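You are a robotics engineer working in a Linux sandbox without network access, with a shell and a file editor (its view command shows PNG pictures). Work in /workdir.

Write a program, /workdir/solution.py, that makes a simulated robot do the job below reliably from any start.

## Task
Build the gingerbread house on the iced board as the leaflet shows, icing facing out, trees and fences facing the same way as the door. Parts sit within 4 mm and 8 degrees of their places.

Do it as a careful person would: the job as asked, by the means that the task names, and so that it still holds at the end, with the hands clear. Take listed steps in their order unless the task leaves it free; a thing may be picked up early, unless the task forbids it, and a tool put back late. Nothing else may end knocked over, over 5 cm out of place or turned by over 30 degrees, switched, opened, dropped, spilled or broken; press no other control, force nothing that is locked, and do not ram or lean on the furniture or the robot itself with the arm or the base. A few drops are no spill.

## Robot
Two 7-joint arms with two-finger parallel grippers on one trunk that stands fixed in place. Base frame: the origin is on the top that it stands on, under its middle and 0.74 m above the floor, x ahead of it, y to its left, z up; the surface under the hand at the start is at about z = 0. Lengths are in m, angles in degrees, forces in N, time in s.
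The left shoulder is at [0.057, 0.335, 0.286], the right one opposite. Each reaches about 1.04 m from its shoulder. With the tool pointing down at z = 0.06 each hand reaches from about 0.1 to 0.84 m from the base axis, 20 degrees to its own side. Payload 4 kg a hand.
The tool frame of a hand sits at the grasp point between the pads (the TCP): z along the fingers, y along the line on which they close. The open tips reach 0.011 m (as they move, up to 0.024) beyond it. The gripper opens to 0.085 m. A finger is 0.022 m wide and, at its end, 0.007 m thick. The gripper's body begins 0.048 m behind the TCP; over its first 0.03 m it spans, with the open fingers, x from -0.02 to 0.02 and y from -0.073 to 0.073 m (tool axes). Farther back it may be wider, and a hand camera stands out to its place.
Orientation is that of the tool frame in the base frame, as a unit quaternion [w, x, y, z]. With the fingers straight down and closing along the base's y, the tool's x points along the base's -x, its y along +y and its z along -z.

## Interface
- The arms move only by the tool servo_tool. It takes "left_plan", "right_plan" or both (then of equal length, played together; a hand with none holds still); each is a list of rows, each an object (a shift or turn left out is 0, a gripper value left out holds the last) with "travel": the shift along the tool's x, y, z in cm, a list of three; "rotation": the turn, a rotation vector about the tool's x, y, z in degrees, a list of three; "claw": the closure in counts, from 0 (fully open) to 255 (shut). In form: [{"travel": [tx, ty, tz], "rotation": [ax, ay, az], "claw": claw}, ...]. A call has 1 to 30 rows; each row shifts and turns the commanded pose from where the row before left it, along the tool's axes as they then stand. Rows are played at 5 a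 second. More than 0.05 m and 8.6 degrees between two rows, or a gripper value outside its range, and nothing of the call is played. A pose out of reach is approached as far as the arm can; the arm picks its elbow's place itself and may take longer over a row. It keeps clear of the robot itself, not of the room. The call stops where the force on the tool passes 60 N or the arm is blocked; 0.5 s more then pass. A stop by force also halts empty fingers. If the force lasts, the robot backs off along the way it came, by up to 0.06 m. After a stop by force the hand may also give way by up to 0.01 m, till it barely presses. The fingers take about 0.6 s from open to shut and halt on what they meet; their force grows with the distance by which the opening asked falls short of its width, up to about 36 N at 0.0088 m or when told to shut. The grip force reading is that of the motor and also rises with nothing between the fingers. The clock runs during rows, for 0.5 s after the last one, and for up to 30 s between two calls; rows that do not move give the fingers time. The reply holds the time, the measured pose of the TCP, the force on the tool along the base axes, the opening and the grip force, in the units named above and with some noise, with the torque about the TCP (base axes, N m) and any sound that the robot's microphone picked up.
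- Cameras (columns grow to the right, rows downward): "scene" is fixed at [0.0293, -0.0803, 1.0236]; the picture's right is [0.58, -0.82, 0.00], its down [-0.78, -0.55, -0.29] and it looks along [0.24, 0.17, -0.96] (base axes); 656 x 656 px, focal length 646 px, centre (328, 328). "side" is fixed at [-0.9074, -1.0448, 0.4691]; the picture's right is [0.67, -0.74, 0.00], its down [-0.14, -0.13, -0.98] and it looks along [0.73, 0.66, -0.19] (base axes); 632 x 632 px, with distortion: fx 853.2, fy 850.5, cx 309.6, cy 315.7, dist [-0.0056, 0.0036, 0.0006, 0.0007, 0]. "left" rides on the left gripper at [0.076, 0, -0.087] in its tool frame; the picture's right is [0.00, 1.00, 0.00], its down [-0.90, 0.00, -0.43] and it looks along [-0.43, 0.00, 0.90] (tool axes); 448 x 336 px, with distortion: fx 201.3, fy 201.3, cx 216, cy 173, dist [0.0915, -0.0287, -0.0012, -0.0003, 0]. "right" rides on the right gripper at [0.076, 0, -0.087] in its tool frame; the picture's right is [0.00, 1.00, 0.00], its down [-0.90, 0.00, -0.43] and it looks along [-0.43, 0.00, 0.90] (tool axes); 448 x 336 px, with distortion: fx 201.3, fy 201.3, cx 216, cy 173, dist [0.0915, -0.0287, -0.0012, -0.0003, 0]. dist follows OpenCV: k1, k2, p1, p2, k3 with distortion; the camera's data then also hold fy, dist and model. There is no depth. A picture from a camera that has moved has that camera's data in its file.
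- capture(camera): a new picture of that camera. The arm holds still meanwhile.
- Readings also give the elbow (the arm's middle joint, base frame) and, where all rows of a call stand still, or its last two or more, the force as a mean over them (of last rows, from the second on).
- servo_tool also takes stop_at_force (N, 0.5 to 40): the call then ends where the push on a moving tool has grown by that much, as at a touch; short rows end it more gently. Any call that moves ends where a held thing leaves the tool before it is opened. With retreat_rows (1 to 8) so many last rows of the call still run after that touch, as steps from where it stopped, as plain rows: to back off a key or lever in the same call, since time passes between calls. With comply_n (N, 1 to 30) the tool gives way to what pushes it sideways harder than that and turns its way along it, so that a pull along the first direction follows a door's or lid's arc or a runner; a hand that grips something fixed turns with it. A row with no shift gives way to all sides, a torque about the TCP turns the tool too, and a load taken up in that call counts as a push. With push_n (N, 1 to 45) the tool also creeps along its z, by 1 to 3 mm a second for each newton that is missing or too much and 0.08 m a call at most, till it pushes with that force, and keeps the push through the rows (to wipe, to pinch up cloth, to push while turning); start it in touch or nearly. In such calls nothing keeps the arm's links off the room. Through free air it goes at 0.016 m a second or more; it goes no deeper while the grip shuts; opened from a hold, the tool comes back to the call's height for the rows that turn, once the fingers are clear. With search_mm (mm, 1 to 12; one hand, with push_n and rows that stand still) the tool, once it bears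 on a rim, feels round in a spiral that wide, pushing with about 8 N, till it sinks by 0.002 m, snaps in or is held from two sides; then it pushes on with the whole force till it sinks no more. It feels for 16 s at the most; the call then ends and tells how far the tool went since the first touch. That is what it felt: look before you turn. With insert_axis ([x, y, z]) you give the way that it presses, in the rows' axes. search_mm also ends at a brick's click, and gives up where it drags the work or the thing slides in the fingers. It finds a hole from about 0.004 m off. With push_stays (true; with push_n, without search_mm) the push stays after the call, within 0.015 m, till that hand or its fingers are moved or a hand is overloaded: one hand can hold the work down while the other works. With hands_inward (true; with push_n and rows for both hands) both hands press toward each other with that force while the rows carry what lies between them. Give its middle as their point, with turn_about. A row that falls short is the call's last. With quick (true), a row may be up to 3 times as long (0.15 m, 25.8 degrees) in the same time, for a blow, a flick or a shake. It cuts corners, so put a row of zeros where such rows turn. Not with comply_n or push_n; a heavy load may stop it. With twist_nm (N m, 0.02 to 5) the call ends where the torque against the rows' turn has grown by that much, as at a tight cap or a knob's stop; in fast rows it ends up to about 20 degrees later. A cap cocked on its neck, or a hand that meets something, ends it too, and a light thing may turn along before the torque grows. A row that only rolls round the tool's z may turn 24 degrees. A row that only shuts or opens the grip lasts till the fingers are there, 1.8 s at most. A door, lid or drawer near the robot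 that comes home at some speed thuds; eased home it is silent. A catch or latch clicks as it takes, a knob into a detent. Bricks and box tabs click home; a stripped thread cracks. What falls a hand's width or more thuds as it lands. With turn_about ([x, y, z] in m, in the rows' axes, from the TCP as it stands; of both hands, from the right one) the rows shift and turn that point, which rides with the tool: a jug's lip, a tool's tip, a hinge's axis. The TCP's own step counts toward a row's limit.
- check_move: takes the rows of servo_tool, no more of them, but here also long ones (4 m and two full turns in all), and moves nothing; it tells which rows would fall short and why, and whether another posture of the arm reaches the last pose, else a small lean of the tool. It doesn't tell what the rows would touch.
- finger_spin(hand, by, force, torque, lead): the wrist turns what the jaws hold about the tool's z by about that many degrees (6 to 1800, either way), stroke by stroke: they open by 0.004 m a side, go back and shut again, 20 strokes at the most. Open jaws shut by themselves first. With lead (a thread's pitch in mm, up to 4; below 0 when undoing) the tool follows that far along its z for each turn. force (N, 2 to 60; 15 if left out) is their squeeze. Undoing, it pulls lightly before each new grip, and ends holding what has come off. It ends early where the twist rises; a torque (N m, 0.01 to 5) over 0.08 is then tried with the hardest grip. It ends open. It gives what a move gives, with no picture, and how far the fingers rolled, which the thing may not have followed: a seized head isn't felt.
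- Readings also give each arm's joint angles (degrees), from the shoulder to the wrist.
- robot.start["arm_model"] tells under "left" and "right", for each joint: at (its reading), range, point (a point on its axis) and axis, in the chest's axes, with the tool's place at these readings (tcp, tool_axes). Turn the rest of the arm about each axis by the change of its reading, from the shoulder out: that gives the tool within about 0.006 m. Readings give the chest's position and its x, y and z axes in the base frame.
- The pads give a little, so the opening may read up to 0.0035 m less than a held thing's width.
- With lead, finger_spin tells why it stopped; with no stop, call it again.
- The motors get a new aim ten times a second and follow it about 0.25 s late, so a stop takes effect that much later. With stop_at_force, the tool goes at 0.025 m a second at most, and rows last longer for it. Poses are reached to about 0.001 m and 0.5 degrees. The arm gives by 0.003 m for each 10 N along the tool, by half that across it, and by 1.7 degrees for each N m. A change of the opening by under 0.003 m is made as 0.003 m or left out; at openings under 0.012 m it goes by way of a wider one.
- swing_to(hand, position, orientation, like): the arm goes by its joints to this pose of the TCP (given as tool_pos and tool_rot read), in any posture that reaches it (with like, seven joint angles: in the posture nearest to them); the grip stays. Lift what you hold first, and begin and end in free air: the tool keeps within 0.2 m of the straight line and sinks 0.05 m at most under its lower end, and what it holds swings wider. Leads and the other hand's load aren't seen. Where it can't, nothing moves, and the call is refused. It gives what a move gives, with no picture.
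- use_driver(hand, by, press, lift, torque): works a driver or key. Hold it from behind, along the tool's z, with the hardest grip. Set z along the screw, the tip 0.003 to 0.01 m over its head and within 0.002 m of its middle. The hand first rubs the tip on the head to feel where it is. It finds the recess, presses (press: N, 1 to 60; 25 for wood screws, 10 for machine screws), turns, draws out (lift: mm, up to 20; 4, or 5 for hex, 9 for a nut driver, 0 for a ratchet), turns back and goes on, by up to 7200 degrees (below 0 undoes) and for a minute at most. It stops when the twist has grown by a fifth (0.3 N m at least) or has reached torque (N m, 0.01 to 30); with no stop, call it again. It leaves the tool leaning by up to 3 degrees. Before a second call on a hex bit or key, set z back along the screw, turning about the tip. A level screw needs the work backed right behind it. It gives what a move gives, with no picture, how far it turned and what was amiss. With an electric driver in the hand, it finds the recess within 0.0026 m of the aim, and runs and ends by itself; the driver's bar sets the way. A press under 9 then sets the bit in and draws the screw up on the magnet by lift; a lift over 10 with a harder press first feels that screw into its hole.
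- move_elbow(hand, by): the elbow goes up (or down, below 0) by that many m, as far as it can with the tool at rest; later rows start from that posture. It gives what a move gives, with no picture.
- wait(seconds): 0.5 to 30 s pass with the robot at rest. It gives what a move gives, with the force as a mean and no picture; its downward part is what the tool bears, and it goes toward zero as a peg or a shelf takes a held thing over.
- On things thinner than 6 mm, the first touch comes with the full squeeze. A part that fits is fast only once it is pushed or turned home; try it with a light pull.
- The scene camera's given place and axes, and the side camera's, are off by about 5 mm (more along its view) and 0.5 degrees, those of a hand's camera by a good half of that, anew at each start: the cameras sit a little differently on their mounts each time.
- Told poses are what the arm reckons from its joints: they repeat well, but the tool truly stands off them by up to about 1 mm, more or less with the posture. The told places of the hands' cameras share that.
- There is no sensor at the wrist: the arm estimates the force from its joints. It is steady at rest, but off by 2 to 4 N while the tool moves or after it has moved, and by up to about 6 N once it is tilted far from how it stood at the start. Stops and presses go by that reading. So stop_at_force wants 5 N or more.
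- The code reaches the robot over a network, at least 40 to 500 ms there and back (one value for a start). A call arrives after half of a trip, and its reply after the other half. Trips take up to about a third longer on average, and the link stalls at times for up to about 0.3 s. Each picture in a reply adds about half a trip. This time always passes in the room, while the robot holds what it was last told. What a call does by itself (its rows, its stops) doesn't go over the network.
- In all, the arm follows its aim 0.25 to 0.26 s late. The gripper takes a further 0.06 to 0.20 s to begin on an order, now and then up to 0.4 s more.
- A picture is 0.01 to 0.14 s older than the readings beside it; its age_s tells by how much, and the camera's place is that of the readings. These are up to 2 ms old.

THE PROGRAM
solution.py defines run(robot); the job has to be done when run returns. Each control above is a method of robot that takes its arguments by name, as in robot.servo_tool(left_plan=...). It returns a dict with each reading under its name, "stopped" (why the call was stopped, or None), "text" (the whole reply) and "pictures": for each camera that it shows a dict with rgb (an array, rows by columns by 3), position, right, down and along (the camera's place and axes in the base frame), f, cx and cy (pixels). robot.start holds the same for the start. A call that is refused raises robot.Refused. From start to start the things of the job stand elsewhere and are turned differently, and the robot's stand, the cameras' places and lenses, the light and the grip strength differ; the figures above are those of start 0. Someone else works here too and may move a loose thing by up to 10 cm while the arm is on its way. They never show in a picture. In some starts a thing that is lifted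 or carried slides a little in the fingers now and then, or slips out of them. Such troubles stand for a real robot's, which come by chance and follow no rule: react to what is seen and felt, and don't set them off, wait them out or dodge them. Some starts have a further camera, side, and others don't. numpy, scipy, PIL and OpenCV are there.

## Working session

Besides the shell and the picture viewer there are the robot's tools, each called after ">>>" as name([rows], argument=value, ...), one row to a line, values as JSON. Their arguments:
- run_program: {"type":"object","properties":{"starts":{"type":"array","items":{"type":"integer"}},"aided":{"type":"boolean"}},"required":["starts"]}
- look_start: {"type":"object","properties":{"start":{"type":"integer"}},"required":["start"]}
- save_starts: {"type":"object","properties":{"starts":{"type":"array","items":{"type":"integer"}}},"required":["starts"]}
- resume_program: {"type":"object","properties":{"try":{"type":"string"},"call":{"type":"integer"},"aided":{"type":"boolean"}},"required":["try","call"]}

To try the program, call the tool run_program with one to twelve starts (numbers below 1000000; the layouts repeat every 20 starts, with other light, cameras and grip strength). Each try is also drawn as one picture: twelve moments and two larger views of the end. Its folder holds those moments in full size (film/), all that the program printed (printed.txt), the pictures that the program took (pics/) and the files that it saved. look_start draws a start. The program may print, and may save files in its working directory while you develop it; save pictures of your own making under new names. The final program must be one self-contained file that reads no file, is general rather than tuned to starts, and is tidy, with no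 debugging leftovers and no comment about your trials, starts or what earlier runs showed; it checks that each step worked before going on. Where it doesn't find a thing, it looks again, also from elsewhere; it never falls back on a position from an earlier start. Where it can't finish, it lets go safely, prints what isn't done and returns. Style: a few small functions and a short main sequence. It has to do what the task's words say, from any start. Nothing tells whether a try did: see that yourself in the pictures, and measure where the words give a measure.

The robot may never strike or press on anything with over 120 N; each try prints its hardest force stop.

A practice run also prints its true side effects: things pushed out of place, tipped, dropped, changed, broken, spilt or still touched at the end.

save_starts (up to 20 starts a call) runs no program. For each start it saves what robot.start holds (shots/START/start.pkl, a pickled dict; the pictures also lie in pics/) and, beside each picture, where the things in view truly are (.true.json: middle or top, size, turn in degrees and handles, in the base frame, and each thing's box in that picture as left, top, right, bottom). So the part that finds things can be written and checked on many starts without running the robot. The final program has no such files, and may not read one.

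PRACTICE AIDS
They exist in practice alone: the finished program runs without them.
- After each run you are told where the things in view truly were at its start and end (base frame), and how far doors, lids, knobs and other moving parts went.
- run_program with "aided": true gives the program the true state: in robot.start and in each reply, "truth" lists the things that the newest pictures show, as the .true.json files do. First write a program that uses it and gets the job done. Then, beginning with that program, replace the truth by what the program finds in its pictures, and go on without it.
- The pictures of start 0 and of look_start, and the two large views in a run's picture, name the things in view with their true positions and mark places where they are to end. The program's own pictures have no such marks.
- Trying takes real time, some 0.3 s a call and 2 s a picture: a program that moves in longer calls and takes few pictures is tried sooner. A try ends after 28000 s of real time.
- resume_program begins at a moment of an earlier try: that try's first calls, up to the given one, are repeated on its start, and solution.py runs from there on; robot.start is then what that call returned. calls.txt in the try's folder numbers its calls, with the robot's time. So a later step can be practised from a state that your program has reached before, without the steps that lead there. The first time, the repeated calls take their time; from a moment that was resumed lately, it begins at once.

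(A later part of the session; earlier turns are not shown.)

>>> run_program(starts=[70,52,53,54,55,66,62,68], aided=true)

```text
start 70: the program ran to its end; ended at 1455 s after 714 calls; force stops 0; side effects: none; picture: runs/034_start70/film.png
truly, at the start (base frame, m): iced board middle [0.404, 0.02, 0.009], turned -90.0 degrees; door gable middle [0.453, 0.206, 0.059], turned -91.0 degrees; window gable middle [0.456, 0.346, 0.059], turned -91.0 degrees; gingerbread wall middle [0.396, 0.347, 0.038], turned -91.0 degrees; biscuit tree middle [0.405, -0.135, 0.041], turned -104.0 degrees; biscuit fence middle [0.34, -0.148, 0.025], turned -104.0 degrees; gingerbread wall middle [0.393, 0.207, 0.038], turned -91.0 degrees; biscuit tree middle [0.386, -0.209, 0.041], turned -104.0 degrees; biscuit fence middle [0.315, -0.245, 0.025], turned -104.0 degrees; red lollipop middle [0.35, -0.358, 0.008], turned -11.0 degrees; roof slab middle [0.226, 0.352, 0.012], turned -136.0 degrees; roof slab middle [0.134, 0.179, 0.012], turned -106.0 degrees; biscuit chimney middle [0.475, -0.339, 0.019], turned 5.0 degrees; biscuit rack middle [0.357, -0.204, 0.009], turned -104.0 degrees; chilled dough log middle [0.415, -0.4, 0.04], turned -90.0 degrees; biscuit rack middle [0.424, 0.276, 0.009], turned -91.0 degrees
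truly, at the end (base frame, m): iced board middle [0.404, 0.02, 0.009], turned -90.0 degrees; door gable middle [0.393, 0.019, 0.059], turned -90.0 degrees; window gable middle [0.484, 0.02, 0.059], turned 90.0 degrees; gingerbread wall middle [0.438, -0.021, 0.038], turned 0.0 degrees; biscuit tree middle [0.352, 0.086, 0.041], turned -90.0 degrees; biscuit fence middle [0.31, 0.073, 0.025], turned -90.0 degrees; gingerbread wall middle [0.438, 0.062, 0.038], turned -180.0 degrees; biscuit tree middle [0.352, -0.046, 0.041], turned -90.0 degrees; biscuit fence middle [0.309, -0.032, 0.025], turned -90.0 degrees; red lollipop middle [0.352, -0.006, 0.04], turned 60.0 degrees; roof slab middle [0.44, -0.015, 0.098], turned -90.0 degrees; roof slab middle [0.439, 0.054, 0.098], turned 90.0 degrees; biscuit chimney middle [0.439, 0.019, 0.128], turned 90.0 degrees; piston rod middle [0.275, -0.49, 0.05], turned -90.0 degrees; white piston middle [0.275, -0.73, 0.014], turned -90.0 degrees; press foot middle [0.365, -0.62, 0.013], turned -90.0 degrees
chimney: the chimney is not where it was
1455 #714 p173 cpu 209
The house is built.

start 52: the program ran to its end; ended at 1773 s after 848 calls; force stops 0; side effects: none; picture: runs/034_start52/film.png
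truly, at the start (base frame, m): iced board middle [0.29, 0.116, 0.009], turned -85.0 degrees; door gable middle [0.41, 0.31, 0.059], turned -90.0 degrees; window gable middle [0.41, 0.45, 0.059], turned -90.0 degrees; gingerbread wall middle [0.35, 0.45, 0.038], turned -90.0 degrees; biscuit tree middle [0.295, -0.061, 0.041], turned -100.0 degrees; biscuit fence middle [0.231, -0.079, 0.025], turned -100.0 degrees; gingerbread wall middle [0.35, 0.31, 0.038], turned -90.0 degrees; biscuit tree middle [0.282, -0.136, 0.041], turned -100.0 degrees; biscuit fence middle [0.214, -0.177, 0.025], turned -100.0 degrees; red lollipop middle [0.091, -0.003, 0.008], turned -165.0 degrees; roof slab middle [0.084, 0.474, 0.012], turned 154.0 degrees; roof slab middle [0.251, 0.278, 0.012], turned -85.0 degrees; biscuit chimney middle [0.137, -0.137, 0.019], turned 9.0 degrees; gingerbread leaflet middle [0.553, 0.067, 0.133], turned -90.0 degrees; biscuit rack middle [0.252, -0.133, 0.009], turned -100.0 degrees; biscuit rack middle [0.38, 0.38, 0.009], turned -90.0 degrees
truly, at the end (base frame, m): iced board middle [0.29, 0.116, 0.009], turned -85.0 degrees; door gable middle [0.28, 0.115, 0.059], turned -85.0 degrees; window gable middle [0.37, 0.122, 0.059], turned 95.0 degrees; gingerbread wall middle [0.329, 0.078, 0.038], turned 5.0 degrees; biscuit tree middle [0.232, 0.177, 0.041], turned -85.0 degrees; biscuit fence middle [0.231, -0.079, 0.025], turned -100.0 degrees; gingerbread wall middle [0.321, 0.16, 0.038], turned -175.0 degrees; biscuit tree middle [0.244, 0.045, 0.041], turned -85.0 degrees; biscuit fence middle [0.214, -0.177, 0.025], turned -100.0 degrees; red lollipop middle [0.24, 0.083, 0.04], turned -77.0 degrees; roof slab middle [0.328, 0.085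, 0.098], turned -85.0 degrees; roof slab middle [0.321, 0.153, 0.098], turned -85.0 degrees; biscuit chimney middle [0.326, 0.119, 0.128], turned 95.0 degrees; white piston middle [0.225, -0.63, 0.014], turned -90.0 degrees; press foot middle [0.315, -0.52, 0.013], turned -90.0 degrees; piston rod middle [0.225, -0.39, 0.05], turned -90.0 degrees
lollipop: the lollipop is not where it was
lollipop: the lollipop is not where it was
1224 #601 p151   !! right stopped (right hand): the held thing left the tool; the commanded pose is now the me
lollipop: the right arm was stopped: stopped (right hand): the held thing left the tool; the commanded pose is now the measured one
1477 #725 p189   !! right stopped in row 3 (right hand): the force on the tool changed by as much as was asked
1479 #728 p191   !! right stopped in row 3 (right hand): the force on the tool changed by as much as was asked
lollipop: no hand can take the lollipop
lollipop: no hand can take the lollipop
lollipop: no hand can take the lollipop
1773 #848 p233 cpu 357
Not done: lollipop, left fence, right fence

start 53: the program ran to its end; ended at 1301 s after 694 calls; force stops 0; side effects: none; picture: runs/034_start53/film.png
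truly, at the start (base frame, m): iced board middle [0.333, -0.031, 0.009], turned -85.0 degrees; door gable middle [0.474, 0.164, 0.059], turned -95.0 degrees; window gable middle [0.485, 0.304, 0.059], turned -95.0 degrees; gingerbread wall middle [0.425, 0.309, 0.038], turned -95.0 degrees; biscuit tree middle [0.432, -0.224, 0.041], turned -83.0 degrees; biscuit fence middle [0.376, -0.259, 0.025], turned -83.0 degrees; gingerbread wall middle [0.414, 0.169, 0.038], turned -95.0 degrees; biscuit tree middle [0.442, -0.299, 0.041], turned -83.0 degrees; biscuit fence middle [0.389, -0.358, 0.025], turned -83.0 degrees; red lollipop middle [0.175, -0.178, 0.008], turned -103.0 degrees; roof slab middle [0.301, 0.328, 0.012], turned 115.0 degrees; roof slab middle [0.274, 0.176, 0.012], turned -111.0 degrees; biscuit chimney middle [0.21, -0.35, 0.019], turned 93.0 degrees; biscuit rack middle [0.449, 0.237, 0.009], turned -95.0 degrees; gingerbread leaflet middle [0.629, -0.03, 0.133], turned -90.0 degrees; biscuit rack middle [0.412, -0.305, 0.009], turned -83.0 degrees
truly, at the end (base frame, m): iced board middle [0.333, -0.031, 0.009], turned -85.0 degrees; door gable middle [0.323, -0.031, 0.059], turned -85.0 degrees; window gable middle [0.414, -0.024, 0.059], turned 95.0 degrees; gingerbread wall middle [0.372, -0.069, 0.038], turned 5.0 degrees; biscuit tree middle [0.276, 0.03, 0.041], turned -85.0 degrees; biscuit fence middle [0.235, 0.014, 0.025], turned -85.0 degrees; gingerbread wall middle [0.364, 0.014, 0.038], turned -175.0 degrees; biscuit tree middle [0.287, -0.101, 0.041], turned -85.0 degrees; biscuit fence middle [0.245, -0.09, 0.025], turned -85.0 degrees; red lollipop middle [0.284, -0.061, 0.04], turned 63.0 degrees; roof slab middle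 [0.372, -0.062, 0.098], turned -86.0 degrees; roof slab middle [0.365, 0.007, 0.098], turned -86.0 degrees; biscuit chimney middle [0.368, -0.028, 0.128], turned 94.0 degrees; piston rod middle [0.275, -0.54, 0.05], turned -90.0 degrees; star disc middle [0.275, -0.468, 0.033], turned -90.0 degrees; parts holder middle [0.275, -0.5, 0.016], turned -90.0 degrees
1301 #694 p169 cpu 240
The house is built.

start 54: the program ran to its end; ended at 1346 s after 748 calls; force stops 0; side effects: none; picture: runs/034_start54/film.png
truly, at the start (base frame, m): iced board middle [0.326, 0.03, 0.009], turned -91.0 degrees; door gable middle [0.429, 0.234, 0.059], turned -86.0 degrees; window gable middle [0.418, 0.374, 0.059], turned -86.0 degrees; gingerbread wall middle [0.358, 0.369, 0.038], turned -86.0 degrees; biscuit tree middle [0.359, -0.165, 0.041], turned -91.0 degrees; biscuit fence middle [0.298, -0.193, 0.025], turned -91.0 degrees; gingerbread wall middle [0.369, 0.23, 0.038], turned -86.0 degrees; biscuit tree middle [0.358, -0.241, 0.041], turned -91.0 degrees; biscuit fence middle [0.297, -0.293, 0.025], turned -91.0 degrees; red lollipop middle [0.101, -0.151, 0.008], turned -95.0 degrees; roof slab middle [0.215, 0.366, 0.012], turned -98.0 degrees; roof slab middle [0.154, 0.215, 0.012], turned -84.0 degrees; biscuit chimney middle [0.12, 0.089, 0.019], turned 106.0 degrees; gingerbread leaflet middle [0.577, -0.068, 0.133], turned -91.0 degrees; biscuit rack middle [0.393, 0.302, 0.009], turned -86.0 degrees; biscuit rack middle [0.328, -0.243, 0.009], turned -91.0 degrees
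truly, at the end (base frame, m): iced board middle [0.326, 0.029, 0.009], turned -91.0 degrees; door gable middle [0.316, 0.03, 0.059], turned -92.0 degrees; window gable middle [0.406, 0.027, 0.059], turned 88.0 degrees; gingerbread wall middle [0.359, -0.013, 0.038], turned -1.0 degrees; biscuit tree middle [0.276, 0.097, 0.041], turned -91.0 degrees; biscuit fence middle [0.233, 0.084, 0.025], turned -91.0 degrees; gingerbread wall middle [0.362, 0.07, 0.038], turned 179.0 degrees; biscuit tree middle [0.272, -0.035, 0.041], turned -91.0 degrees; biscuit fence middle [0.23, -0.02, 0.025], turned -91.0 degrees; red lollipop middle [0.273, 0.005, 0.04], turned 58.0 degrees; roof slab middle [0.36, -0.006, 0.098], turned 88.0 degrees; roof slab middle [0.362, 0.063, 0.098], turned 88.0 degrees; biscuit chimney middle [0.361, 0.028, 0.128], turned 88.0 degrees; piston rod middle [0.225, -0.49, 0.05], turned -90.0 degrees; press foot middle [0.315, -0.62, 0.013], turned -90.0 degrees; white piston middle [0.225, -0.73, 0.014], turned -90.0 degrees
1055 #562 p125   !! right stopped in row 3 (right hand): the force on the tool changed by as much as was asked
1061 #572 p129   !! right stopped in row 3 (right hand): the force on the tool changed by as much as was asked
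1068 #582 p133   !! right stopped in row 3 (right hand): the force on the tool changed by as much as was asked
1075 #592 p137   !! right stopped in row 4 (right hand): the force on the tool changed by as much as was asked
1083 #602 p141   !! right stopped in row 3 (right hand): the force on the tool changed by as much as was asked
1089 #612 p145   !! right stopped in row 3 (right hand): the force on the tool changed by as much as was asked
1346 #748 p182 cpu 265
The house is built.

start 55: the program ran to its end; ended at 1605 s after 715 calls; force stops 0; side effects: none; picture: runs/034_start55/film.png
truly, at the start (base frame, m): iced board middle [0.336, -0.081, 0.009], turned -84.0 degrees; door gable middle [0.413, 0.135, 0.059], turned -88.0 degrees; window gable middle [0.408, 0.275, 0.059], turned -88.0 degrees; gingerbread wall middle [0.348, 0.273, 0.038], turned -88.0 degrees; biscuit tree middle [0.363, -0.258, 0.041], turned -86.0 degrees; biscuit fence middle [0.305, -0.29, 0.025], turned -86.0 degrees; gingerbread wall middle [0.353, 0.133, 0.038], turned -88.0 degrees; biscuit tree middle [0.368, -0.333, 0.041], turned -86.0 degrees; biscuit fence middle [0.312, -0.39, 0.025], turned -86.0 degrees; red lollipop middle [0.406, -0.283, 0.008], turned -153.0 degrees; roof slab middle [0.17, 0.221, 0.012], turned -142.0 degrees; roof slab middle [0.149, 0.101, 0.012], turned -95.0 degrees; biscuit chimney middle [0.188, -0.312, 0.019], turned 147.0 degrees; gingerbread leaflet middle [0.579, -0.08, 0.133], turned -90.0 degrees; biscuit rack middle [0.338, -0.338, 0.009], turned -86.0 degrees; chilled dough log middle [0.365, -0.5, 0.04], turned -90.0 degrees
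truly, at the end (base frame, m): iced board middle [0.336, -0.081, 0.009], turned -84.0 degrees; door gable middle [0.326, -0.082, 0.059], turned -84.0 degrees; window gable middle [0.416, -0.073, 0.059], turned 96.0 degrees; gingerbread wall middle [0.375, -0.119, 0.038], turned 6.0 degrees; biscuit tree middle [0.277, -0.021, 0.041], turned -84.0 degrees; biscuit fence middle [0.237, -0.039, 0.025], turned -84.0 degrees; gingerbread wall middle [0.367, -0.036, 0.038], turned -174.0 degrees; biscuit tree middle [0.291, -0.152, 0.041], turned -84.0 degrees; biscuit fence middle [0.248, -0.142, 0.025], turned -84.0 degrees; red lollipop middle [0.289, -0.114, 0.04], turned 131.0 degrees; roof slab middle [0.374, -0.112, 0.098], turned 96.0 degrees; roof slab middle [0.368, -0.044, 0.098], turned -84.0 degrees; biscuit chimney middle [0.37, -0.078, 0.128], turned 96.0 degrees; piston rod middle [0.225, -0.59, 0.05], turned -90.0 degrees; star disc middle [0.225, -0.518, 0.033], turned -90.0 degrees; parts holder middle [0.225, -0.55, 0.016], turned -90.0 degrees
 304 #121 p38   !! left stopped in row 3 (left hand): the force on the tool changed by as much as was asked; t
1132 #520 p119   !! right stopped in row 2 (right hand): the force on the tool changed by as much as was asked
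lollipop: the fingers met something beside the lollipop
1605 #715 p173 cpu 262
The house is built.

start 66: the program ran to its end; ended at 1761 s after 783 calls; force stops 0; side effects: none; picture: runs/034_start66/film.png
truly, at the start (base frame, m): iced board middle [0.4, -0.019, 0.009], turned -88.0 degrees; door gable middle [0.468, 0.196, 0.059], turned -94.0 degrees; window gable middle [0.478, 0.336, 0.059], turned -94.0 degrees; gingerbread wall middle [0.418, 0.34, 0.038], turned -94.0 degrees; biscuit tree middle [0.39, -0.171, 0.041], turned -83.0 degrees; biscuit fence middle [0.334, -0.206, 0.025], turned -83.0 degrees; gingerbread wall middle [0.408, 0.2, 0.038], turned -94.0 degrees; biscuit tree middle [0.4, -0.246, 0.041], turned -83.0 degrees; biscuit fence middle [0.347, -0.305, 0.025], turned -83.0 degrees; red lollipop middle [0.515, -0.367, 0.008], turned -70.0 degrees; roof slab middle [0.208, 0.293, 0.012], turned 158.0 degrees; roof slab middle [0.275, 0.15, 0.012], turned -93.0 degrees; biscuit chimney middle [0.224, -0.209, 0.019], turned 50.0 degrees; biscuit rack middle [0.443, 0.268, 0.009], turned -94.0 degrees; gingerbread leaflet middle [0.628, 0.01, 0.133], turned -90.0 degrees; biscuit rack middle [0.37, -0.252, 0.009], turned -83.0 degrees
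truly, at the end (base frame, m): iced board middle [0.4, -0.019, 0.009], turned -88.0 degrees; door gable middle [0.39, -0.019, 0.059], turned -88.0 degrees; window gable middle [0.481, -0.016, 0.059], turned 92.0 degrees; gingerbread wall middle [0.438, -0.059, 0.038], turned 2.0 degrees; biscuit tree middle [0.346, 0.045, 0.041], turned -88.0 degrees; biscuit fence middle [0.334, -0.206, 0.025], turned -83.0 degrees; gingerbread wall middle [0.434, 0.024, 0.038], turned -178.0 degrees; biscuit tree middle [0.351, -0.086, 0.041], turned -88.0 degrees; biscuit fence middle [0.347, -0.305, 0.025], turned -83.0 degrees; red lollipop middle [0.351, -0.047, 0.04], turned 61.0 degrees; roof slab middle [0.437, -0.052, 0.098], turned 92.0 degrees; roof slab middle [0.434, 0.017, 0.098], turned -88.0 degrees; biscuit chimney middle [0.436, -0.018, 0.128], turned 92.0 degrees; piston rod middle [0.275, -0.54, 0.05], turned -90.0 degrees; star disc middle [0.275, -0.468, 0.033], turned -90.0 degrees; parts holder middle [0.275, -0.5, 0.016], turned -90.0 degrees
lollipop: no hand can take the lollipop
lollipop: no hand can take the lollipop
lollipop: no hand can take the lollipop
lollipop: no hand can take the lollipop
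lollipop: no hand can take the lollipop
lollipop: no hand can take the lollipop
1761 #783 p209 cpu 537
Not done: lollipop, left fence, right fence

start 62: the program ran to its end; ended at 1786 s after 770 calls; force stops 0; side effects: none; picture: runs/034_start62/film.png
truly, at the start (base frame, m): iced board middle [0.228, -0.131, 0.009], turned -97.0 degrees; door gable middle [0.353, 0.076, 0.059], turned -96.0 degrees; window gable middle [0.367, 0.216, 0.059], turned -96.0 degrees; gingerbread wall middle [0.307, 0.222, 0.038], turned -96.0 degrees; biscuit tree middle [0.297, -0.314, 0.041], turned -102.0 degrees; biscuit fence middle [0.233, -0.33, 0.025], turned -102.0 degrees; gingerbread wall middle [0.293, 0.082, 0.038], turned -96.0 degrees; biscuit tree middle [0.282, -0.389, 0.041], turned -102.0 degrees; biscuit fence middle [0.213, -0.428, 0.025], turned -102.0 degrees; red lollipop middle [0.429, -0.382, 0.008], turned 82.0 degrees; roof slab middle [0.157, 0.186, 0.012], turned -88.0 degrees; roof slab middle [0.169, 0.042, 0.012], turned -83.0 degrees; biscuit chimney middle [0.056, -0.204, 0.019], turned 21.0 degrees; gingerbread leaflet middle [0.519, -0.117, 0.133], turned -92.0 degrees; chilled dough log middle [0.315, -0.55, 0.04], turned -90.0 degrees; biscuit rack middle [0.252, -0.385, 0.009], turned -102.0 degrees
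truly, at the end (base frame, m): iced board middle [0.228, -0.131, 0.009], turned -97.0 degrees; door gable middle [0.218, -0.13, 0.059], turned -97.0 degrees; window gable middle [0.308, -0.142, 0.059], turned 82.0 degrees; gingerbread wall middle [0.258, -0.177, 0.038], turned -8.0 degrees; biscuit tree middle [0.185, -0.059, 0.041], turned -97.0 degrees; biscuit fence middle [0.141, -0.067, 0.025], turned -97.0 degrees; gingerbread wall middle [0.268, -0.094, 0.038], turned 173.0 degrees; biscuit tree middle [0.168, -0.19, 0.041], turned -97.0 degrees; biscuit fence middle [0.128, -0.17, 0.025], turned -98.0 degrees; red lollipop middle [0.173, -0.15, 0.04], turned 47.0 degrees; roof slab middle [0.258, -0.17, 0.098], turned -98.0 degrees; roof slab middle [0.267, -0.102, 0.098], turned -98.0 degrees; biscuit chimney middle [0.263, -0.136, 0.128], turned 82.0 degrees; piston rod middle [0.175, -0.64, 0.05], turned -90.0 degrees; star disc middle [0.175, -0.568, 0.033], turned -90.0 degrees; clear barrel middle [0.315, -0.64, 0.05], turned -90.0 degrees
lollipop: no hand can get a close look
1120 #534 p120   MISSING fence [np.float64(0.0), np.float64(0.0), np.float64(0.0), np.float64(0.0), np.float64
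1120 #534 p120   MISSING lollipop [np.float64(0.18), np.float64(0.22), np.float64(0.0), np.float64(0.0), np.fl
lollipop: no lollipop is to be found
1154 #537 p121   MISSING fence [np.float64(0.04), np.float64(0.02), np.float64(0.0), np.float64(0.04)]
1154 #537 p121   MISSING lollipop [np.float64(0.22), np.float64(0.31), np.float64(0.0), np.float64(0.0), np.fl
lollipop: no lollipop is to be found
1188 #540 p122   MISSING fence [np.float64(0.0), np.float64(0.0), np.float64(0.0), np.float64(0.0), np.float64
1188 #540 p122   MISSING lollipop [np.float64(0.24), np.float64(0.24), np.float64(0.0), np.float64(0.0), np.fl
lollipop: no lollipop is to be found
1222 #543 p123   MISSING fence [np.float64(0.0), np.float64(0.0), np.float64(0.0), np.float64(0.0), np.float64
1222 #543 p123   MISSING lollipop [np.float64(0.28), np.float64(0.22), np.float64(0.0), np.float64(0.0), np.fl
lollipop: no lollipop is to be found
1785 #770 p179 cpu 1805
The house is built.

start 68: the program ran to its end; ended at 1391 s after 722 calls; force stops 0; side effects: none; picture: runs/034_start68/film.png
truly, at the start (base frame, m): iced board middle [0.362, -0.119, 0.009], turned -89.0 degrees; door gable middle [0.464, 0.089, 0.059], turned -91.0 degrees; window gable middle [0.466, 0.229, 0.059], turned -91.0 degrees; gingerbread wall middle [0.406, 0.23, 0.038], turned -91.0 degrees; biscuit tree middle [0.415, -0.282, 0.041], turned -90.0 degrees; biscuit fence middle [0.355, -0.31, 0.025], turned -90.0 degrees; gingerbread wall middle [0.404, 0.09, 0.038], turned -91.0 degrees; biscuit tree middle [0.415, -0.358, 0.041], turned -90.0 degrees; biscuit fence middle [0.355, -0.41, 0.025], turned -90.0 degrees; red lollipop middle [0.195, -0.311, 0.008], turned -103.0 degrees; roof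 slab middle [0.185, 0.227, 0.012], turned -18.0 degrees; roof slab middle [0.134, 0.051, 0.012], turned 63.0 degrees; biscuit chimney middle [0.484, -0.28, 0.019], turned -174.0 degrees; biscuit rack middle [0.435, 0.16, 0.009], turned -91.0 degrees; gingerbread leaflet middle [0.617, -0.173, 0.133], turned -91.0 degrees; biscuit rack middle [0.385, -0.36, 0.009], turned -90.0 degrees
truly, at the end (base frame, m): iced board middle [0.362, -0.119, 0.009], turned -89.0 degrees; door gable middle [0.352, -0.119, 0.059], turned -89.0 degrees; window gable middle [0.442, -0.118, 0.059], turned 91.0 degrees; gingerbread wall middle [0.398, -0.16, 0.038], turned 1.0 degrees; biscuit tree middle [0.308, -0.055, 0.041], turned -88.0 degrees; biscuit fence middle [0.267, -0.069, 0.025], turned -88.0 degrees; gingerbread wall middle [0.396, -0.077, 0.038], turned -179.0 degrees; biscuit tree middle [0.312, -0.187, 0.041], turned -89.0 degrees; biscuit fence middle [0.269, -0.173, 0.025], turned -89.0 degrees; red lollipop middle [0.311, -0.146, 0.04], turned -110.0 degrees; roof slab middle [0.399, -0.153, 0.098], turned 91.0 degrees; roof slab middle [0.397, -0.084, 0.098], turned 91.0 degrees; biscuit chimney middle [0.397, -0.118, 0.128], turned 91.0 degrees; piston rod middle [0.275, -0.64, 0.05], turned -90.0 degrees; star disc middle [0.275, -0.568, 0.033], turned -90.0 degrees; parts holder middle [0.275, -0.6, 0.016], turned -90.0 degrees
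 972 #518 p121   !! left stopped in row 7 (left hand): the held thing left the tool; the commanded pose is now
lollipop: the left arm was stopped: stopped in row 7 (left hand): the held thing left the tool; the commanded pose is now the measured one
1391 #722 p179 cpu 269
The house is built.
```

```bash
cd /workdir/runs; sed -n '/STEP lollipop/,$p' 034_start66/say.txt | grep -v "board\|found" | cut -c1-230 | head -60
```

```text
 965 #509 p117 STEP lollipop
 983 #518 p118   refit lollipop [-0.2 -1.9  0.1] ypr [-0.   0.  -0.3] 66/66 err [-0.4  1.6  1.7] tilt 82
 983 #518 p118   plan right cost 6.8 tilt 22 [48.1 -0.  44.2] ypr [180. -60. 180.] [-31.  33. -22. 128.   2.   2.  32.] [ 87.  49.   4. 112.  58.  66.  20.]
1001 #523 p119   refit lollipop [ 0.1 -0.4  1.3] ypr [ 0.  -0.  -0.3] 66/66 err [-1.4  0.6  1.6] tilt 82
1003 #524 p119     [around] [-0.5 -0.6  0.9] ypr [ 0.2 -0.2 -0.2] F=[-1.9, 0.0, 1.3] gap=37.7 grip=0.0
1005 #525 p119     [shut] [-0.3 -0.7  0.5] ypr [-0.2 -0.2 -0. ] F=[-1.1, -0.4, 0.9] gap=22.0 grip=21.3
1006 #526 p119     [lifted] [-0.1 -0.3 -0.4] ypr [-0.2 -0.2 -0.1] F=[-1.2, -2.5, -0.1] gap=22.0 grip=20.7
1018 #529 p119     [entry] [-0.3 -0.4  0.8] ypr [-0.1 -0.   0.3] F=[-1.2, -2.0, 0.0] gap=22.0 grip=21.6
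1035 #533 p119   watch [-0.01 -0.14  0.13] [ 48.  56. -14.  50.   5.  89. 102.]
1035 #535 p121   slid? 43/77 45/70 [-7.8  2.4  2.1] ypr [-0.1 13.8  2.2]
1035 #535 p121   regard lollipop [ 0.   2.7 -0.3] ypr [-0.1  0.1  2.9] 43/77 err [-1.1  0.8  1.5] tilt 2
1035 #535 p121     at [ 2.4  1.4 39.6] ypr [-0.3  0.   2.7] F [-1.2, -2.0, 0.0] grip 21.6
1038 #538 p123   regard lollipop [-0.2 -0.5  0. ] ypr [ 0.  -0.3 -1.2] 65/76 err [-1.1  1.2  1. ] tilt 1
1038 #538 p123     at [ 0.1 -0.3 18.1] ypr [ 0.1 -0.4 -1. ] F [-2.7, 0.1, 0.3] grip 21.5
1042 #542 p123     [poised] [-0.3 -0.2 -0.3] ypr [ 0.   0.1 -0.1] F=[-1.8, 0.0, -1.1] gap=22.0 grip=21.8
1043 #543 p123     [in] [ 0.  -0.4  0.5] ypr [ 0.   0.1 -0.1] F=[-2.8, 0.0, 0.3] gap=22.0 grip=21.7
1043 #545 p125   regard lollipop [-1.   0.1 -0.2] ypr [0.  0.2 0.1] 40/52 err [-1.7  1.5  0.9] tilt 0
1043 #545 p125     at [-0.3 -0.3  7. ] ypr [0.1 0.3 0.2] F [-2.8, 0.0, 0.3] grip 21.7
1045 #546 p125     [seated] [ 0.4 -0.9  0.5] ypr [ 0.1  0.  -0.1] F=[-3.1, -0.6, -1.1] gap=22.0 grip=21.3
1045 #548 p127   regard lollipop [0.  0.3 0.1] ypr [-0.   0.3  0.1] 32/40 err [-1.8  1.3  0.9] tilt 0
1045 #548 p127     at [-0.7 -0.4  0.1] ypr [0.1 0.5 0.3] F [-3.1, -0.6, -1.1] grip 21.3
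1048 #552 p129   regard lollipop [ 1.7 -0.5 -0. ] ypr [ 0.   1.2 -3.4] 83/99 err [-1.   1.6  1.8] tilt 4
1048 #552 p129   PLACED lollipop 2.5 mm 3.7 deg [ 1.3 -1.   0.1] ypr [ 0.1  1.8 -3. ]
1048 #552 p129 TROUBLE no hand can take the lollipop
1182 #601 p145   refit lollipop [ 0.2 -0.  -0.1] ypr [-0.   0.3 -0.1] 29/35 err [ 1.1 -0.   1.9] tilt 4
1182 #601 p145 TROUBLE no hand can take the lollipop
1327 #645 p161   refit lollipop [-0.2  0.  -0. ] ypr [ 0.   0.2 -0.1] 28/35 err [0.9 0.3 2. ] tilt 4
1327 #645 p161 TROUBLE no hand can take the lollipop
1450 #689 p177   refit lollipop [-0.1  0.  -0. ] ypr [-0.   0.2 -0.1] 27/35 err [1.1 0.3 1.8] tilt 4
1450 #689 p177 TROUBLE no hand can take the lollipop
1596 #734 p193   refit lollipop [ 0.2  0.7 -0.1] ypr [ 0.   0.2 -0. ] 29/35 err [1.4 0.7 1.7] tilt 4
1596 #734 p193 TROUBLE no hand can take the lollipop
1722 #779 p209   refit lollipop [ 0.4  0.4 -0.1] ypr [0.  0.2 0. ] 29/36 err [1.3 0.3 1.7] tilt 4
1722 #779 p209 TROUBLE no hand can take the lollipop
1761 #783 p209 cpu 537
1761 #783 p209   PLACED door gable 0.7 mm 0.0 deg [-0.4 -0.2 -0.4] ypr [ 0. -0. -0.]
1761 #783 p209   PLACED window gable 0.7 mm 0.5 deg [ 0.2  0.1 -0.6] ypr [-0.  -0.   0.5]
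1761 #783 p209   PLACED left wall 0.9 mm 1.4 deg [-0.1  1.5 -0.5] ypr [-0.4 -0.2  1.3]
1761 #783 p209   PLACED right wall 1.0 mm 0.7 deg [ 0.7  1.  -0.3] ypr [-0.3 -0.1  0.7]
1761 #783 p209   PLACED left roof slab 1.5 mm 0.3 deg [0.1 1.4 0. ] ypr [-0.3  0.  -0.2]
1761 #783 p209   PLACED right roof slab 0.9 mm 0.4 deg [-0.  -0.9 -0.2] ypr [-0.2 -0.3 -0. ]
1761 #783 p209   PLACED chimney 1.9 mm 1.4 deg [ 0.1  0.2 -1.8] ypr [-0.6 -0.2 -1.2]
1761 #783 p209   PLACED left tree 1.7 mm 0.8 deg [ 0.2  0.2 -1.6] ypr [0.  0.8 0.3]
1761 #783 p209   PLACED right tree 1.1 mm 1.3 deg [-0.7 -0.4 -0.9] ypr [ 1.3  0.  -0.2]
```

```bash
cd /workdir/runs; sed -n '/STEP lollipop/,$p' 034_start52/say.txt | grep -v "  board\|found [gwft]" | cut -c1-230 | head -110
```

```text
 926 #489 p117 STEP lollipop
 941 #496 p118   refit lollipop [-0.  -1.  -0.8] ypr [ 0.  -0.   0.2] 30/66 err [ 0.9 -0.9  1.1] tilt 82
 941 #496 p118 TROUBLE the lollipop is not where it was
1047 #537 p133 board [289.4 115.1  19.2] ypr [-84.8  -0.   -0.1] 1843/1850
1047 #537 p133   found lollipop [ 99.4 -36.1   4.9] ypr [110.2  82.1   5.1] 270/275 err [-0.3 -0.7  1.5] tilt 82
1065 #542 p134   refit lollipop [-0.  -0.2  0.6] ypr [0.  0.  1.3] 33/66 err [0.5 0.2 1.6] tilt 82
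1065 #542 p134 TROUBLE the lollipop is not where it was
1158 #586 p149 board [289.5 114.9  19.2] ypr [-84.8  -0.   -0.1] 2015/2015
1158 #586 p149   found lollipop [ 99.7 -36.3   5.2] ypr [110.2  82.2   5.1] 228/234 err [-0.  -0.9  1.8] tilt 82
1176 #591 p150   refit lollipop [0.1 0.1 0.5] ypr [ 0.  -0.   1.4] 36/66 err [ 0.6 -0.2  1.8] tilt 82
1176 #591 p150   plan right cost 8.6 tilt 31 [ -8.5 -33.4  13.5] ypr [164.3 -59.  103.6] [ 44.  45. -28. 113.  -7.  46. 132.] [-10.  47. -25. 102.  -1.  57. 139.]
1213 #596 p151   refit lollipop [ 0.3 -0.4 -0.1] ypr [ 0.  -0.  -0.4] 53/66 err [ 0.5 -0.6  1.4] tilt 82
1216 #597 p151     [around] [1.1 0.5 0.2] ypr [0.2 0.2 0.2] F=[-2.4, 1.1, 1.6] gap=80.4 grip=0.0
1217 #598 p151     [shut] [1.  0.5 0. ] ypr [0.1 0.2 0.1] F=[-2.2, 1.0, 1.7] gap=67.5 grip=5.6
1219 #599 p151     [lifted] [0.5 0.6 0.1] ypr [0.2 0.2 0.2] F=[-3.8, -0.1, 0.7] gap=67.5 grip=5.1
1224 #601 p151   !! right stopped (right hand): the held thing left the tool; the commanded pose is now the measured one []
1224 #601 p151 TROUBLE the right arm was stopped: stopped (right hand): the held thing left the tool; the commanded pose is now the measured one
1312 #652 p166 board [289.7 114.8  19.2] ypr [-84.8  -0.   -0. ] 1947/1947
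1312 #652 p166   found lollipop [ 322.6 -278.6    4.3] ypr [10.  82.1 -2.2] 220/229 err [-0.6 -1.5  0.9] tilt 82
1323 #654 p167   refit lollipop [-0.4  1.   0.2] ypr [-0.  -0.   0.4] 66/66 err [-0.6 -0.8  1.3] tilt 82
1323 #654 p167   plan right cost 10.5 tilt 29 [43.5  0.  50.6] ypr [-180.  -53. -180.] [  42.   53.   50.  100.  -31.   75. -146.] [95. 52. -2. 89. 46. 78. 32.]
1369 #659 p168   refit lollipop [-0.2  1.   0.7] ypr [-0.  -0.   0.6] 66/66 err [-0.1 -0.4  1.4] tilt 82
1372 #660 p168     [around] [-0.1 -0.2 -0.2] ypr [-0.1  0.2  0.3] F=[-3.6, -1.3, -0.3] gap=38.4 grip=0.0
1373 #661 p168     [shut] [-0.1 -0.3 -0.3] ypr [-0.1  0.2  0.3] F=[-3.7, -1.4, 0.0] gap=21.9 grip=30.4
1374 #662 p168     [lifted] [0.3 0.3 0.1] ypr [-0.1  0.2  0.3] F=[-1.7, 0.0, 1.1] gap=21.9 grip=29.9
1389 #665 p168     [entry] [0.3 0.1 0.5] ypr [0.1 0.1 0. ] F=[-0.6, 0.4, 3.2] gap=21.9 grip=30.0
1400 #669 p168   watch [ 0.01 -0.16  0.09] [ 56.  46. -15.  80.  23.  88.  84.]
1400 #671 p170   regard lollipop [1.1 0.1 0.6] ypr [-0.1 -1.   0.8] 65/92 err [-1.2 -0.3  0.2] tilt 1
1400 #671 p170     at [ 2.   0.3 40.1] ypr [-0.1 -0.9  0.8] F [-0.6, 0.4, 3.2] grip 30.0
1402 #674 p172   regard lollipop [ 2.2 -0.2 -0.3] ypr [-0.1 -1.5 -0.1] 56/79 err [-0.3 -1.3  0.5] tilt 1
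1402 #674 p172     at [ 2.  -0.  17.5] ypr [-0.3 -1.5  0.2] F [-0.3, 2.4, 2.6] grip 30.0
1406 #678 p172     [poised] [ 0.  -0.1  0.4] ypr [ 0.1  0.  -0.1] F=[-0.5, 1.9, 2.7] gap=21.9 grip=29.9
1407 #679 p172     [in] [ 0.5 -0.3  0.9] ypr [ 0.1 -0.   0. ] F=[0.5, 2.4, 1.4] gap=21.9 grip=29.6
1407 #681 p174   regard lollipop [ 1.2  0.4 -0.1] ypr [-0.1 -1.1  0.4] 45/59 err [-0.3 -1.   0.4] tilt 2
1407 #681 p174     at [1.8 0.3 7.4] ypr [-0.1 -1.1  0.5] F [0.5, 2.4, 1.4] grip 29.6
1409 #682 p174     [seated] [-0.  -0.5  1. ] ypr [ 0.1 -0.   0. ] F=[0.4, 0.7, 1.9] gap=21.9 grip=29.9
1409 #684 p176   regard lollipop [-0.1  0.   0.3] ypr [-0.  -0.6 -0. ] 34/42 err [-0.4 -1.1  0.9] tilt 2
1409 #684 p176     at [ 2.5 -0.   0.9] ypr [-0.2 -1.7  0.4] F [0.4, 0.7, 1.9] grip 29.9
1412 #688 p178   regard lollipop [-1.2 -0.8 -0.7] ypr [ 0.1 -4.  -1.8] 85/87 err [-1.5 -1.4  1.1] tilt 5
1412 #688 p178   PLACED lollipop 2.4 mm 4.8 deg [ 1.  -0.4  0.2] ypr [-0.1 -5.7 -1.4]
1412 #688 p178   plan right cost 5.1 tilt 22 [-15.7   0.   67.4] ypr [  0. -16. 180.] [  88.   37.   10.   97.   18.   55. -116.] [ 84.  32.   9. 105.  16.  44. -98.]
1441 #696 p179   refit lollipop [-0.3 -0.7 -0.3] ypr [-0.   0.1 -0.2] 32/38 err [-1.9 -1.9  0.8] tilt 5
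1444 #697 p179     [around] [0.1 0.2 0. ] ypr [-0.1 -0.  -0. ] F=[0.2, -1.9, 1.9] gap=38.1 grip=0.0
1445 #698 p179     [shut] [ 0.2  0.  -0. ] ypr [-0.1 -0.  -0. ] F=[0.0, -1.6, 2.1] gap=21.6 grip=30.0
1447 #699 p179     [lifted] [ 0.1 -0.  -0.6] ypr [-0.1 -0.  -0. ] F=[-0.4, -0.8, 1.3] gap=21.6 grip=29.5
1452 #702 p179     [entry] [0.6 0.3 0.5] ypr [0.1 0.2 0.2] F=[-0.6, 1.3, 2.5] gap=21.6 grip=29.7
1462 #704 p179   watch [0.05 0.22 0.1 ] [-60.  30. -57. 130. -30.  48. -83.]
1462 #706 p181   regard lollipop [-0.3  1.  -0.1] ypr [0.  0.2 1.9] 34/41 err [-0.9 -1.2  0.6] tilt 3
1462 #706 p181     at [ 0.8  1.1 39.6] ypr [0.1 0.  2.1] F [-0.6, 1.3, 2.5] grip 29.7
1464 #709 p183   regard lollipop [ 0.   0.6 -1.2] ypr [0.  0.3 0.7] 36/42 err [-0.8 -1.3  0.3] tilt 2
1464 #709 p183     at [-0.6 -0.2 17.3] ypr [0.1 0.7 0.7] F [-1.3, 0.6, -0.3] grip 29.1
1468 #713 p183     [poised] [ 0.7 -0.2  0.6] ypr [ 0.   0.2 -0. ] F=[-0.7, 0.4, 0.1] gap=21.6 grip=29.2
1470 #714 p183     [in] [ 1.  -0.5 -2.1] ypr [ 0.   0.2 -0.1] F=[-0.3, -1.0, 4.9] gap=21.6 grip=29.2
1470 #716 p185   regard lollipop [-0.2 -0.5 -0.2] ypr [ 0.   0.  -0.5] 36/38 err [-0.8 -1.3 -0.6] tilt 1
1470 #716 p185     at [-0.2  0.3 10.4] ypr [-0.  -0.2 -0.7] F [-0.3, -1.0, 4.9] grip 29.2
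1470 #716 p185   MISSED
1471 #719 p187   regard lollipop [-0.3  0.1 -0.6] ypr [ 0.  -0.2  0.2] 37/42 err [-1.3 -0.8 -1.1] tilt 2
1471 #719 p187     at [-0.6 -0.  17.9] ypr [ 0.1 -0.1  0.1] F [-0.9, -0.2, -0.6] grip 30.4
1474 #721 p187     [poised] [ 0.1 -0.2 -0.1] ypr [-0.1  0.1  0.1] F=[-1.8, -0.5, 0.1] gap=21.6 grip=29.6
1475 #722 p187     [in] [ 0.3 -0.7 -1.7] ypr [-0.1  0.2  0.1] F=[-2.0, -0.2, 3.5] gap=21.6 grip=29.2
1475 #724 p189   regard lollipop [-0.1 -0.4  0.2] ypr [ 0.  -0.1 -0.2] 35/37 err [-1.2 -1.1 -1.2] tilt 2
1475 #724 p189     at [-0.4  0.6  9.7] ypr [ 0.1 -0.3 -0.1] F [-2.0, -0.2, 3.5] grip 29.2
1477 #725 p189   !! right stopped in row 3 (right hand): the force on the tool changed by as much as was asked; the commanded pose now lies on the row's line, as far along as the tool got []
1477 #725 p189     [seated] [0. 0. 0.] ypr [ 0.  0. -0.] F=[-1.0, 1.5, 0.7] gap=21.6 grip=29.7
1477 #727 p191   regard lollipop [-0.9 -0.7 -0.1] ypr [ 0.   0.7 -0.8] 35/37 err [-1.3 -0.2 -1.6] tilt 3
1477 #727 p191     at [-0.9  0.1  9.3] ypr [-0.   0.5 -0.9] F [-1.0, 1.5, 0.7] grip 29.7
1479 #728 p191   !! right stopped in row 3 (right hand): the force on the tool changed by as much as was asked; the commanded pose now lies on the row's line, as far along as the tool got []
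1479 #728 p191     [seated] [0. 0. 0.] ypr [-0.  0.  0.] F=[-1.4, 0.7, 0.2] gap=21.6 grip=29.5
1479 #730 p193   regard lollipop [-0.3 -0.5 -0.1] ypr [ 0.   0.5 -0.3] 32/36 err [-1.5 -0.3 -1.8] tilt 4
1479 #730 p193     at [-1.9 -0.2  9.2] ypr [ 0.2  1.  -1.2] F [-1.4, 0.7, 0.2] grip 29.5
1479 #730 p193   MISSED
1481 #733 p195   regard lollipop [-0.5 -0.6 -0.4] ypr [ 0.   0.4 -0.7] 35/42 err [-1.8 -1.  -1.3] tilt 3
1481 #733 p195     at [-0.6 -0.3 18.6] ypr [ 0.1  0.6 -0.8] F [0.6, -0.5, 0.7] grip 29.2
1484 #737 p195     [poised] [0.2 0.6 0.1] ypr [-0.   0.  -0.3] F=[-2.4, -0.7, -0.3] gap=21.6 grip=29.7
1486 #738 p195     [in] [ 0.1 -0.1 -0. ] ypr [ 0.  -0.  -0.1] F=[-0.9, -0.4, -0.4] gap=21.6 grip=29.8
1486 #740 p197   regard lollipop [0.3 0.  0.1] ypr [ 0.  -0.5  0.1] 31/33 err [-1.1 -1.1 -2.1] tilt 2
1486 #740 p197     at [1.  0.  7.8] ypr [-0.  -0.5 -0. ] F [-0.9, -0.4, -0.4] grip 29.8
1488 #741 p197     [seated] [ 0.4  0.  -1. ] ypr [ 0.  -0.1 -0. ] F=[-0.6, 2.2, 0.1] gap=21.6 grip=29.6
1488 #743 p199   regard lollipop [0.7 0.4 0.1] ypr [ 0.  -0.6  0.6] 28/29 err [-0.8 -1.1 -1.6] tilt 2
1488 #743 p199     at [1.5 0.4 1.3] ypr [-0.  -1.   0.7] F [-0.6, 2.2, 0.1] grip 29.6
1491 #747 p201   regard lollipop [-0.7 -1.7 -0.4] ypr [0.  0.5 1.8] 36/38 err [-0.6 -1.8  2. ] tilt 4
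1491 #747 p201   PLACED lollipop 2.9 mm 3.8 deg [ 1.  -1.3  0.9] ypr [ 0.  -0.5  2.5]
1491 #747 p201 TROUBLE no hand can take the lollipop
1604 #792 p216 board [289.4 115.   19.3] ypr [-84.8  -0.   -0.1] 1981/2018
1604 #792 p216   found lollipop [240.6  83.3   7.9] ypr [-9.6 -0.4  2.6] 265/371 err [ 0.2 -1.2  1.7] tilt 4
1620 #795 p217   refit lollipop [ 0.4  0.4 -0. ] ypr [ 0.  -0.1  0. ] 26/29 err [ 0.6 -0.9  1.7] tilt 4
1620 #795 p217 TROUBLE no hand can take the lollipop
1722 #840 p232 board [289.8 114.9  19.3] ypr [-84.8  -0.   -0.1] 1876/1912
1722 #840 p232   found lollipop [240.9  83.    7.2] ypr [-9.6 -0.3  2.8] 233/306 err [ 0.4 -1.6  1. ] tilt 4
1736 #843 p233   refit lollipop [ 0.4  0.6 -0. ] ypr [ 0.  -0.1  0. ] 25/28 err [ 0.9 -1.1  1. ] tilt 4
1736 #843 p233 TROUBLE no hand can take the lollipop
1773 #848 p233 cpu 357
1773 #848 p233   PLACED door gable 0.9 mm 0.2 deg [-0.5 -0.2 -0.7] ypr [ 0.  -0.1 -0.1]
1773 #848 p233   PLACED window gable 0.6 mm 0.7 deg [-0.3  0.7 -0.3] ypr [-0.6 -0.1  0.4]
1773 #848 p233   PLACED left wall 0.3 mm 0.7 deg [ 0.1 -0.5  0.1] ypr [-0.1 -0.5 -0.5]
1773 #848 p233   PLACED right wall 0.9 mm 0.5 deg [ 0.2  1.  -0.2] ypr [-0.5 -0.1  0.2]
1773 #848 p233   PLACED left roof slab 1.0 mm 0.8 deg [ 0.6 -0.8 -0.2] ypr [-0.6 -0.4  0.3]
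1773 #848 p233   PLACED right roof slab 1.3 mm 0.6 deg [0.  1.2 0.1] ypr [-0.5  0.4 -0.1]
1773 #848 p233   PLACED chimney 1.0 mm 2.6 deg [-0.7 -0.7 -1. ] ypr [-0.   2.1 -1.4]
1773 #848 p233   PLACED left tree 1.3 mm 1.8 deg [-0.4 -0.5 -1.2] ypr [-1.5  1.  -0.3]
1773 #848 p233   PLACED right tree 0.9 mm 0.7 deg [-0.   0.2 -0.8] ypr [0.2 0.1 0.7]
```

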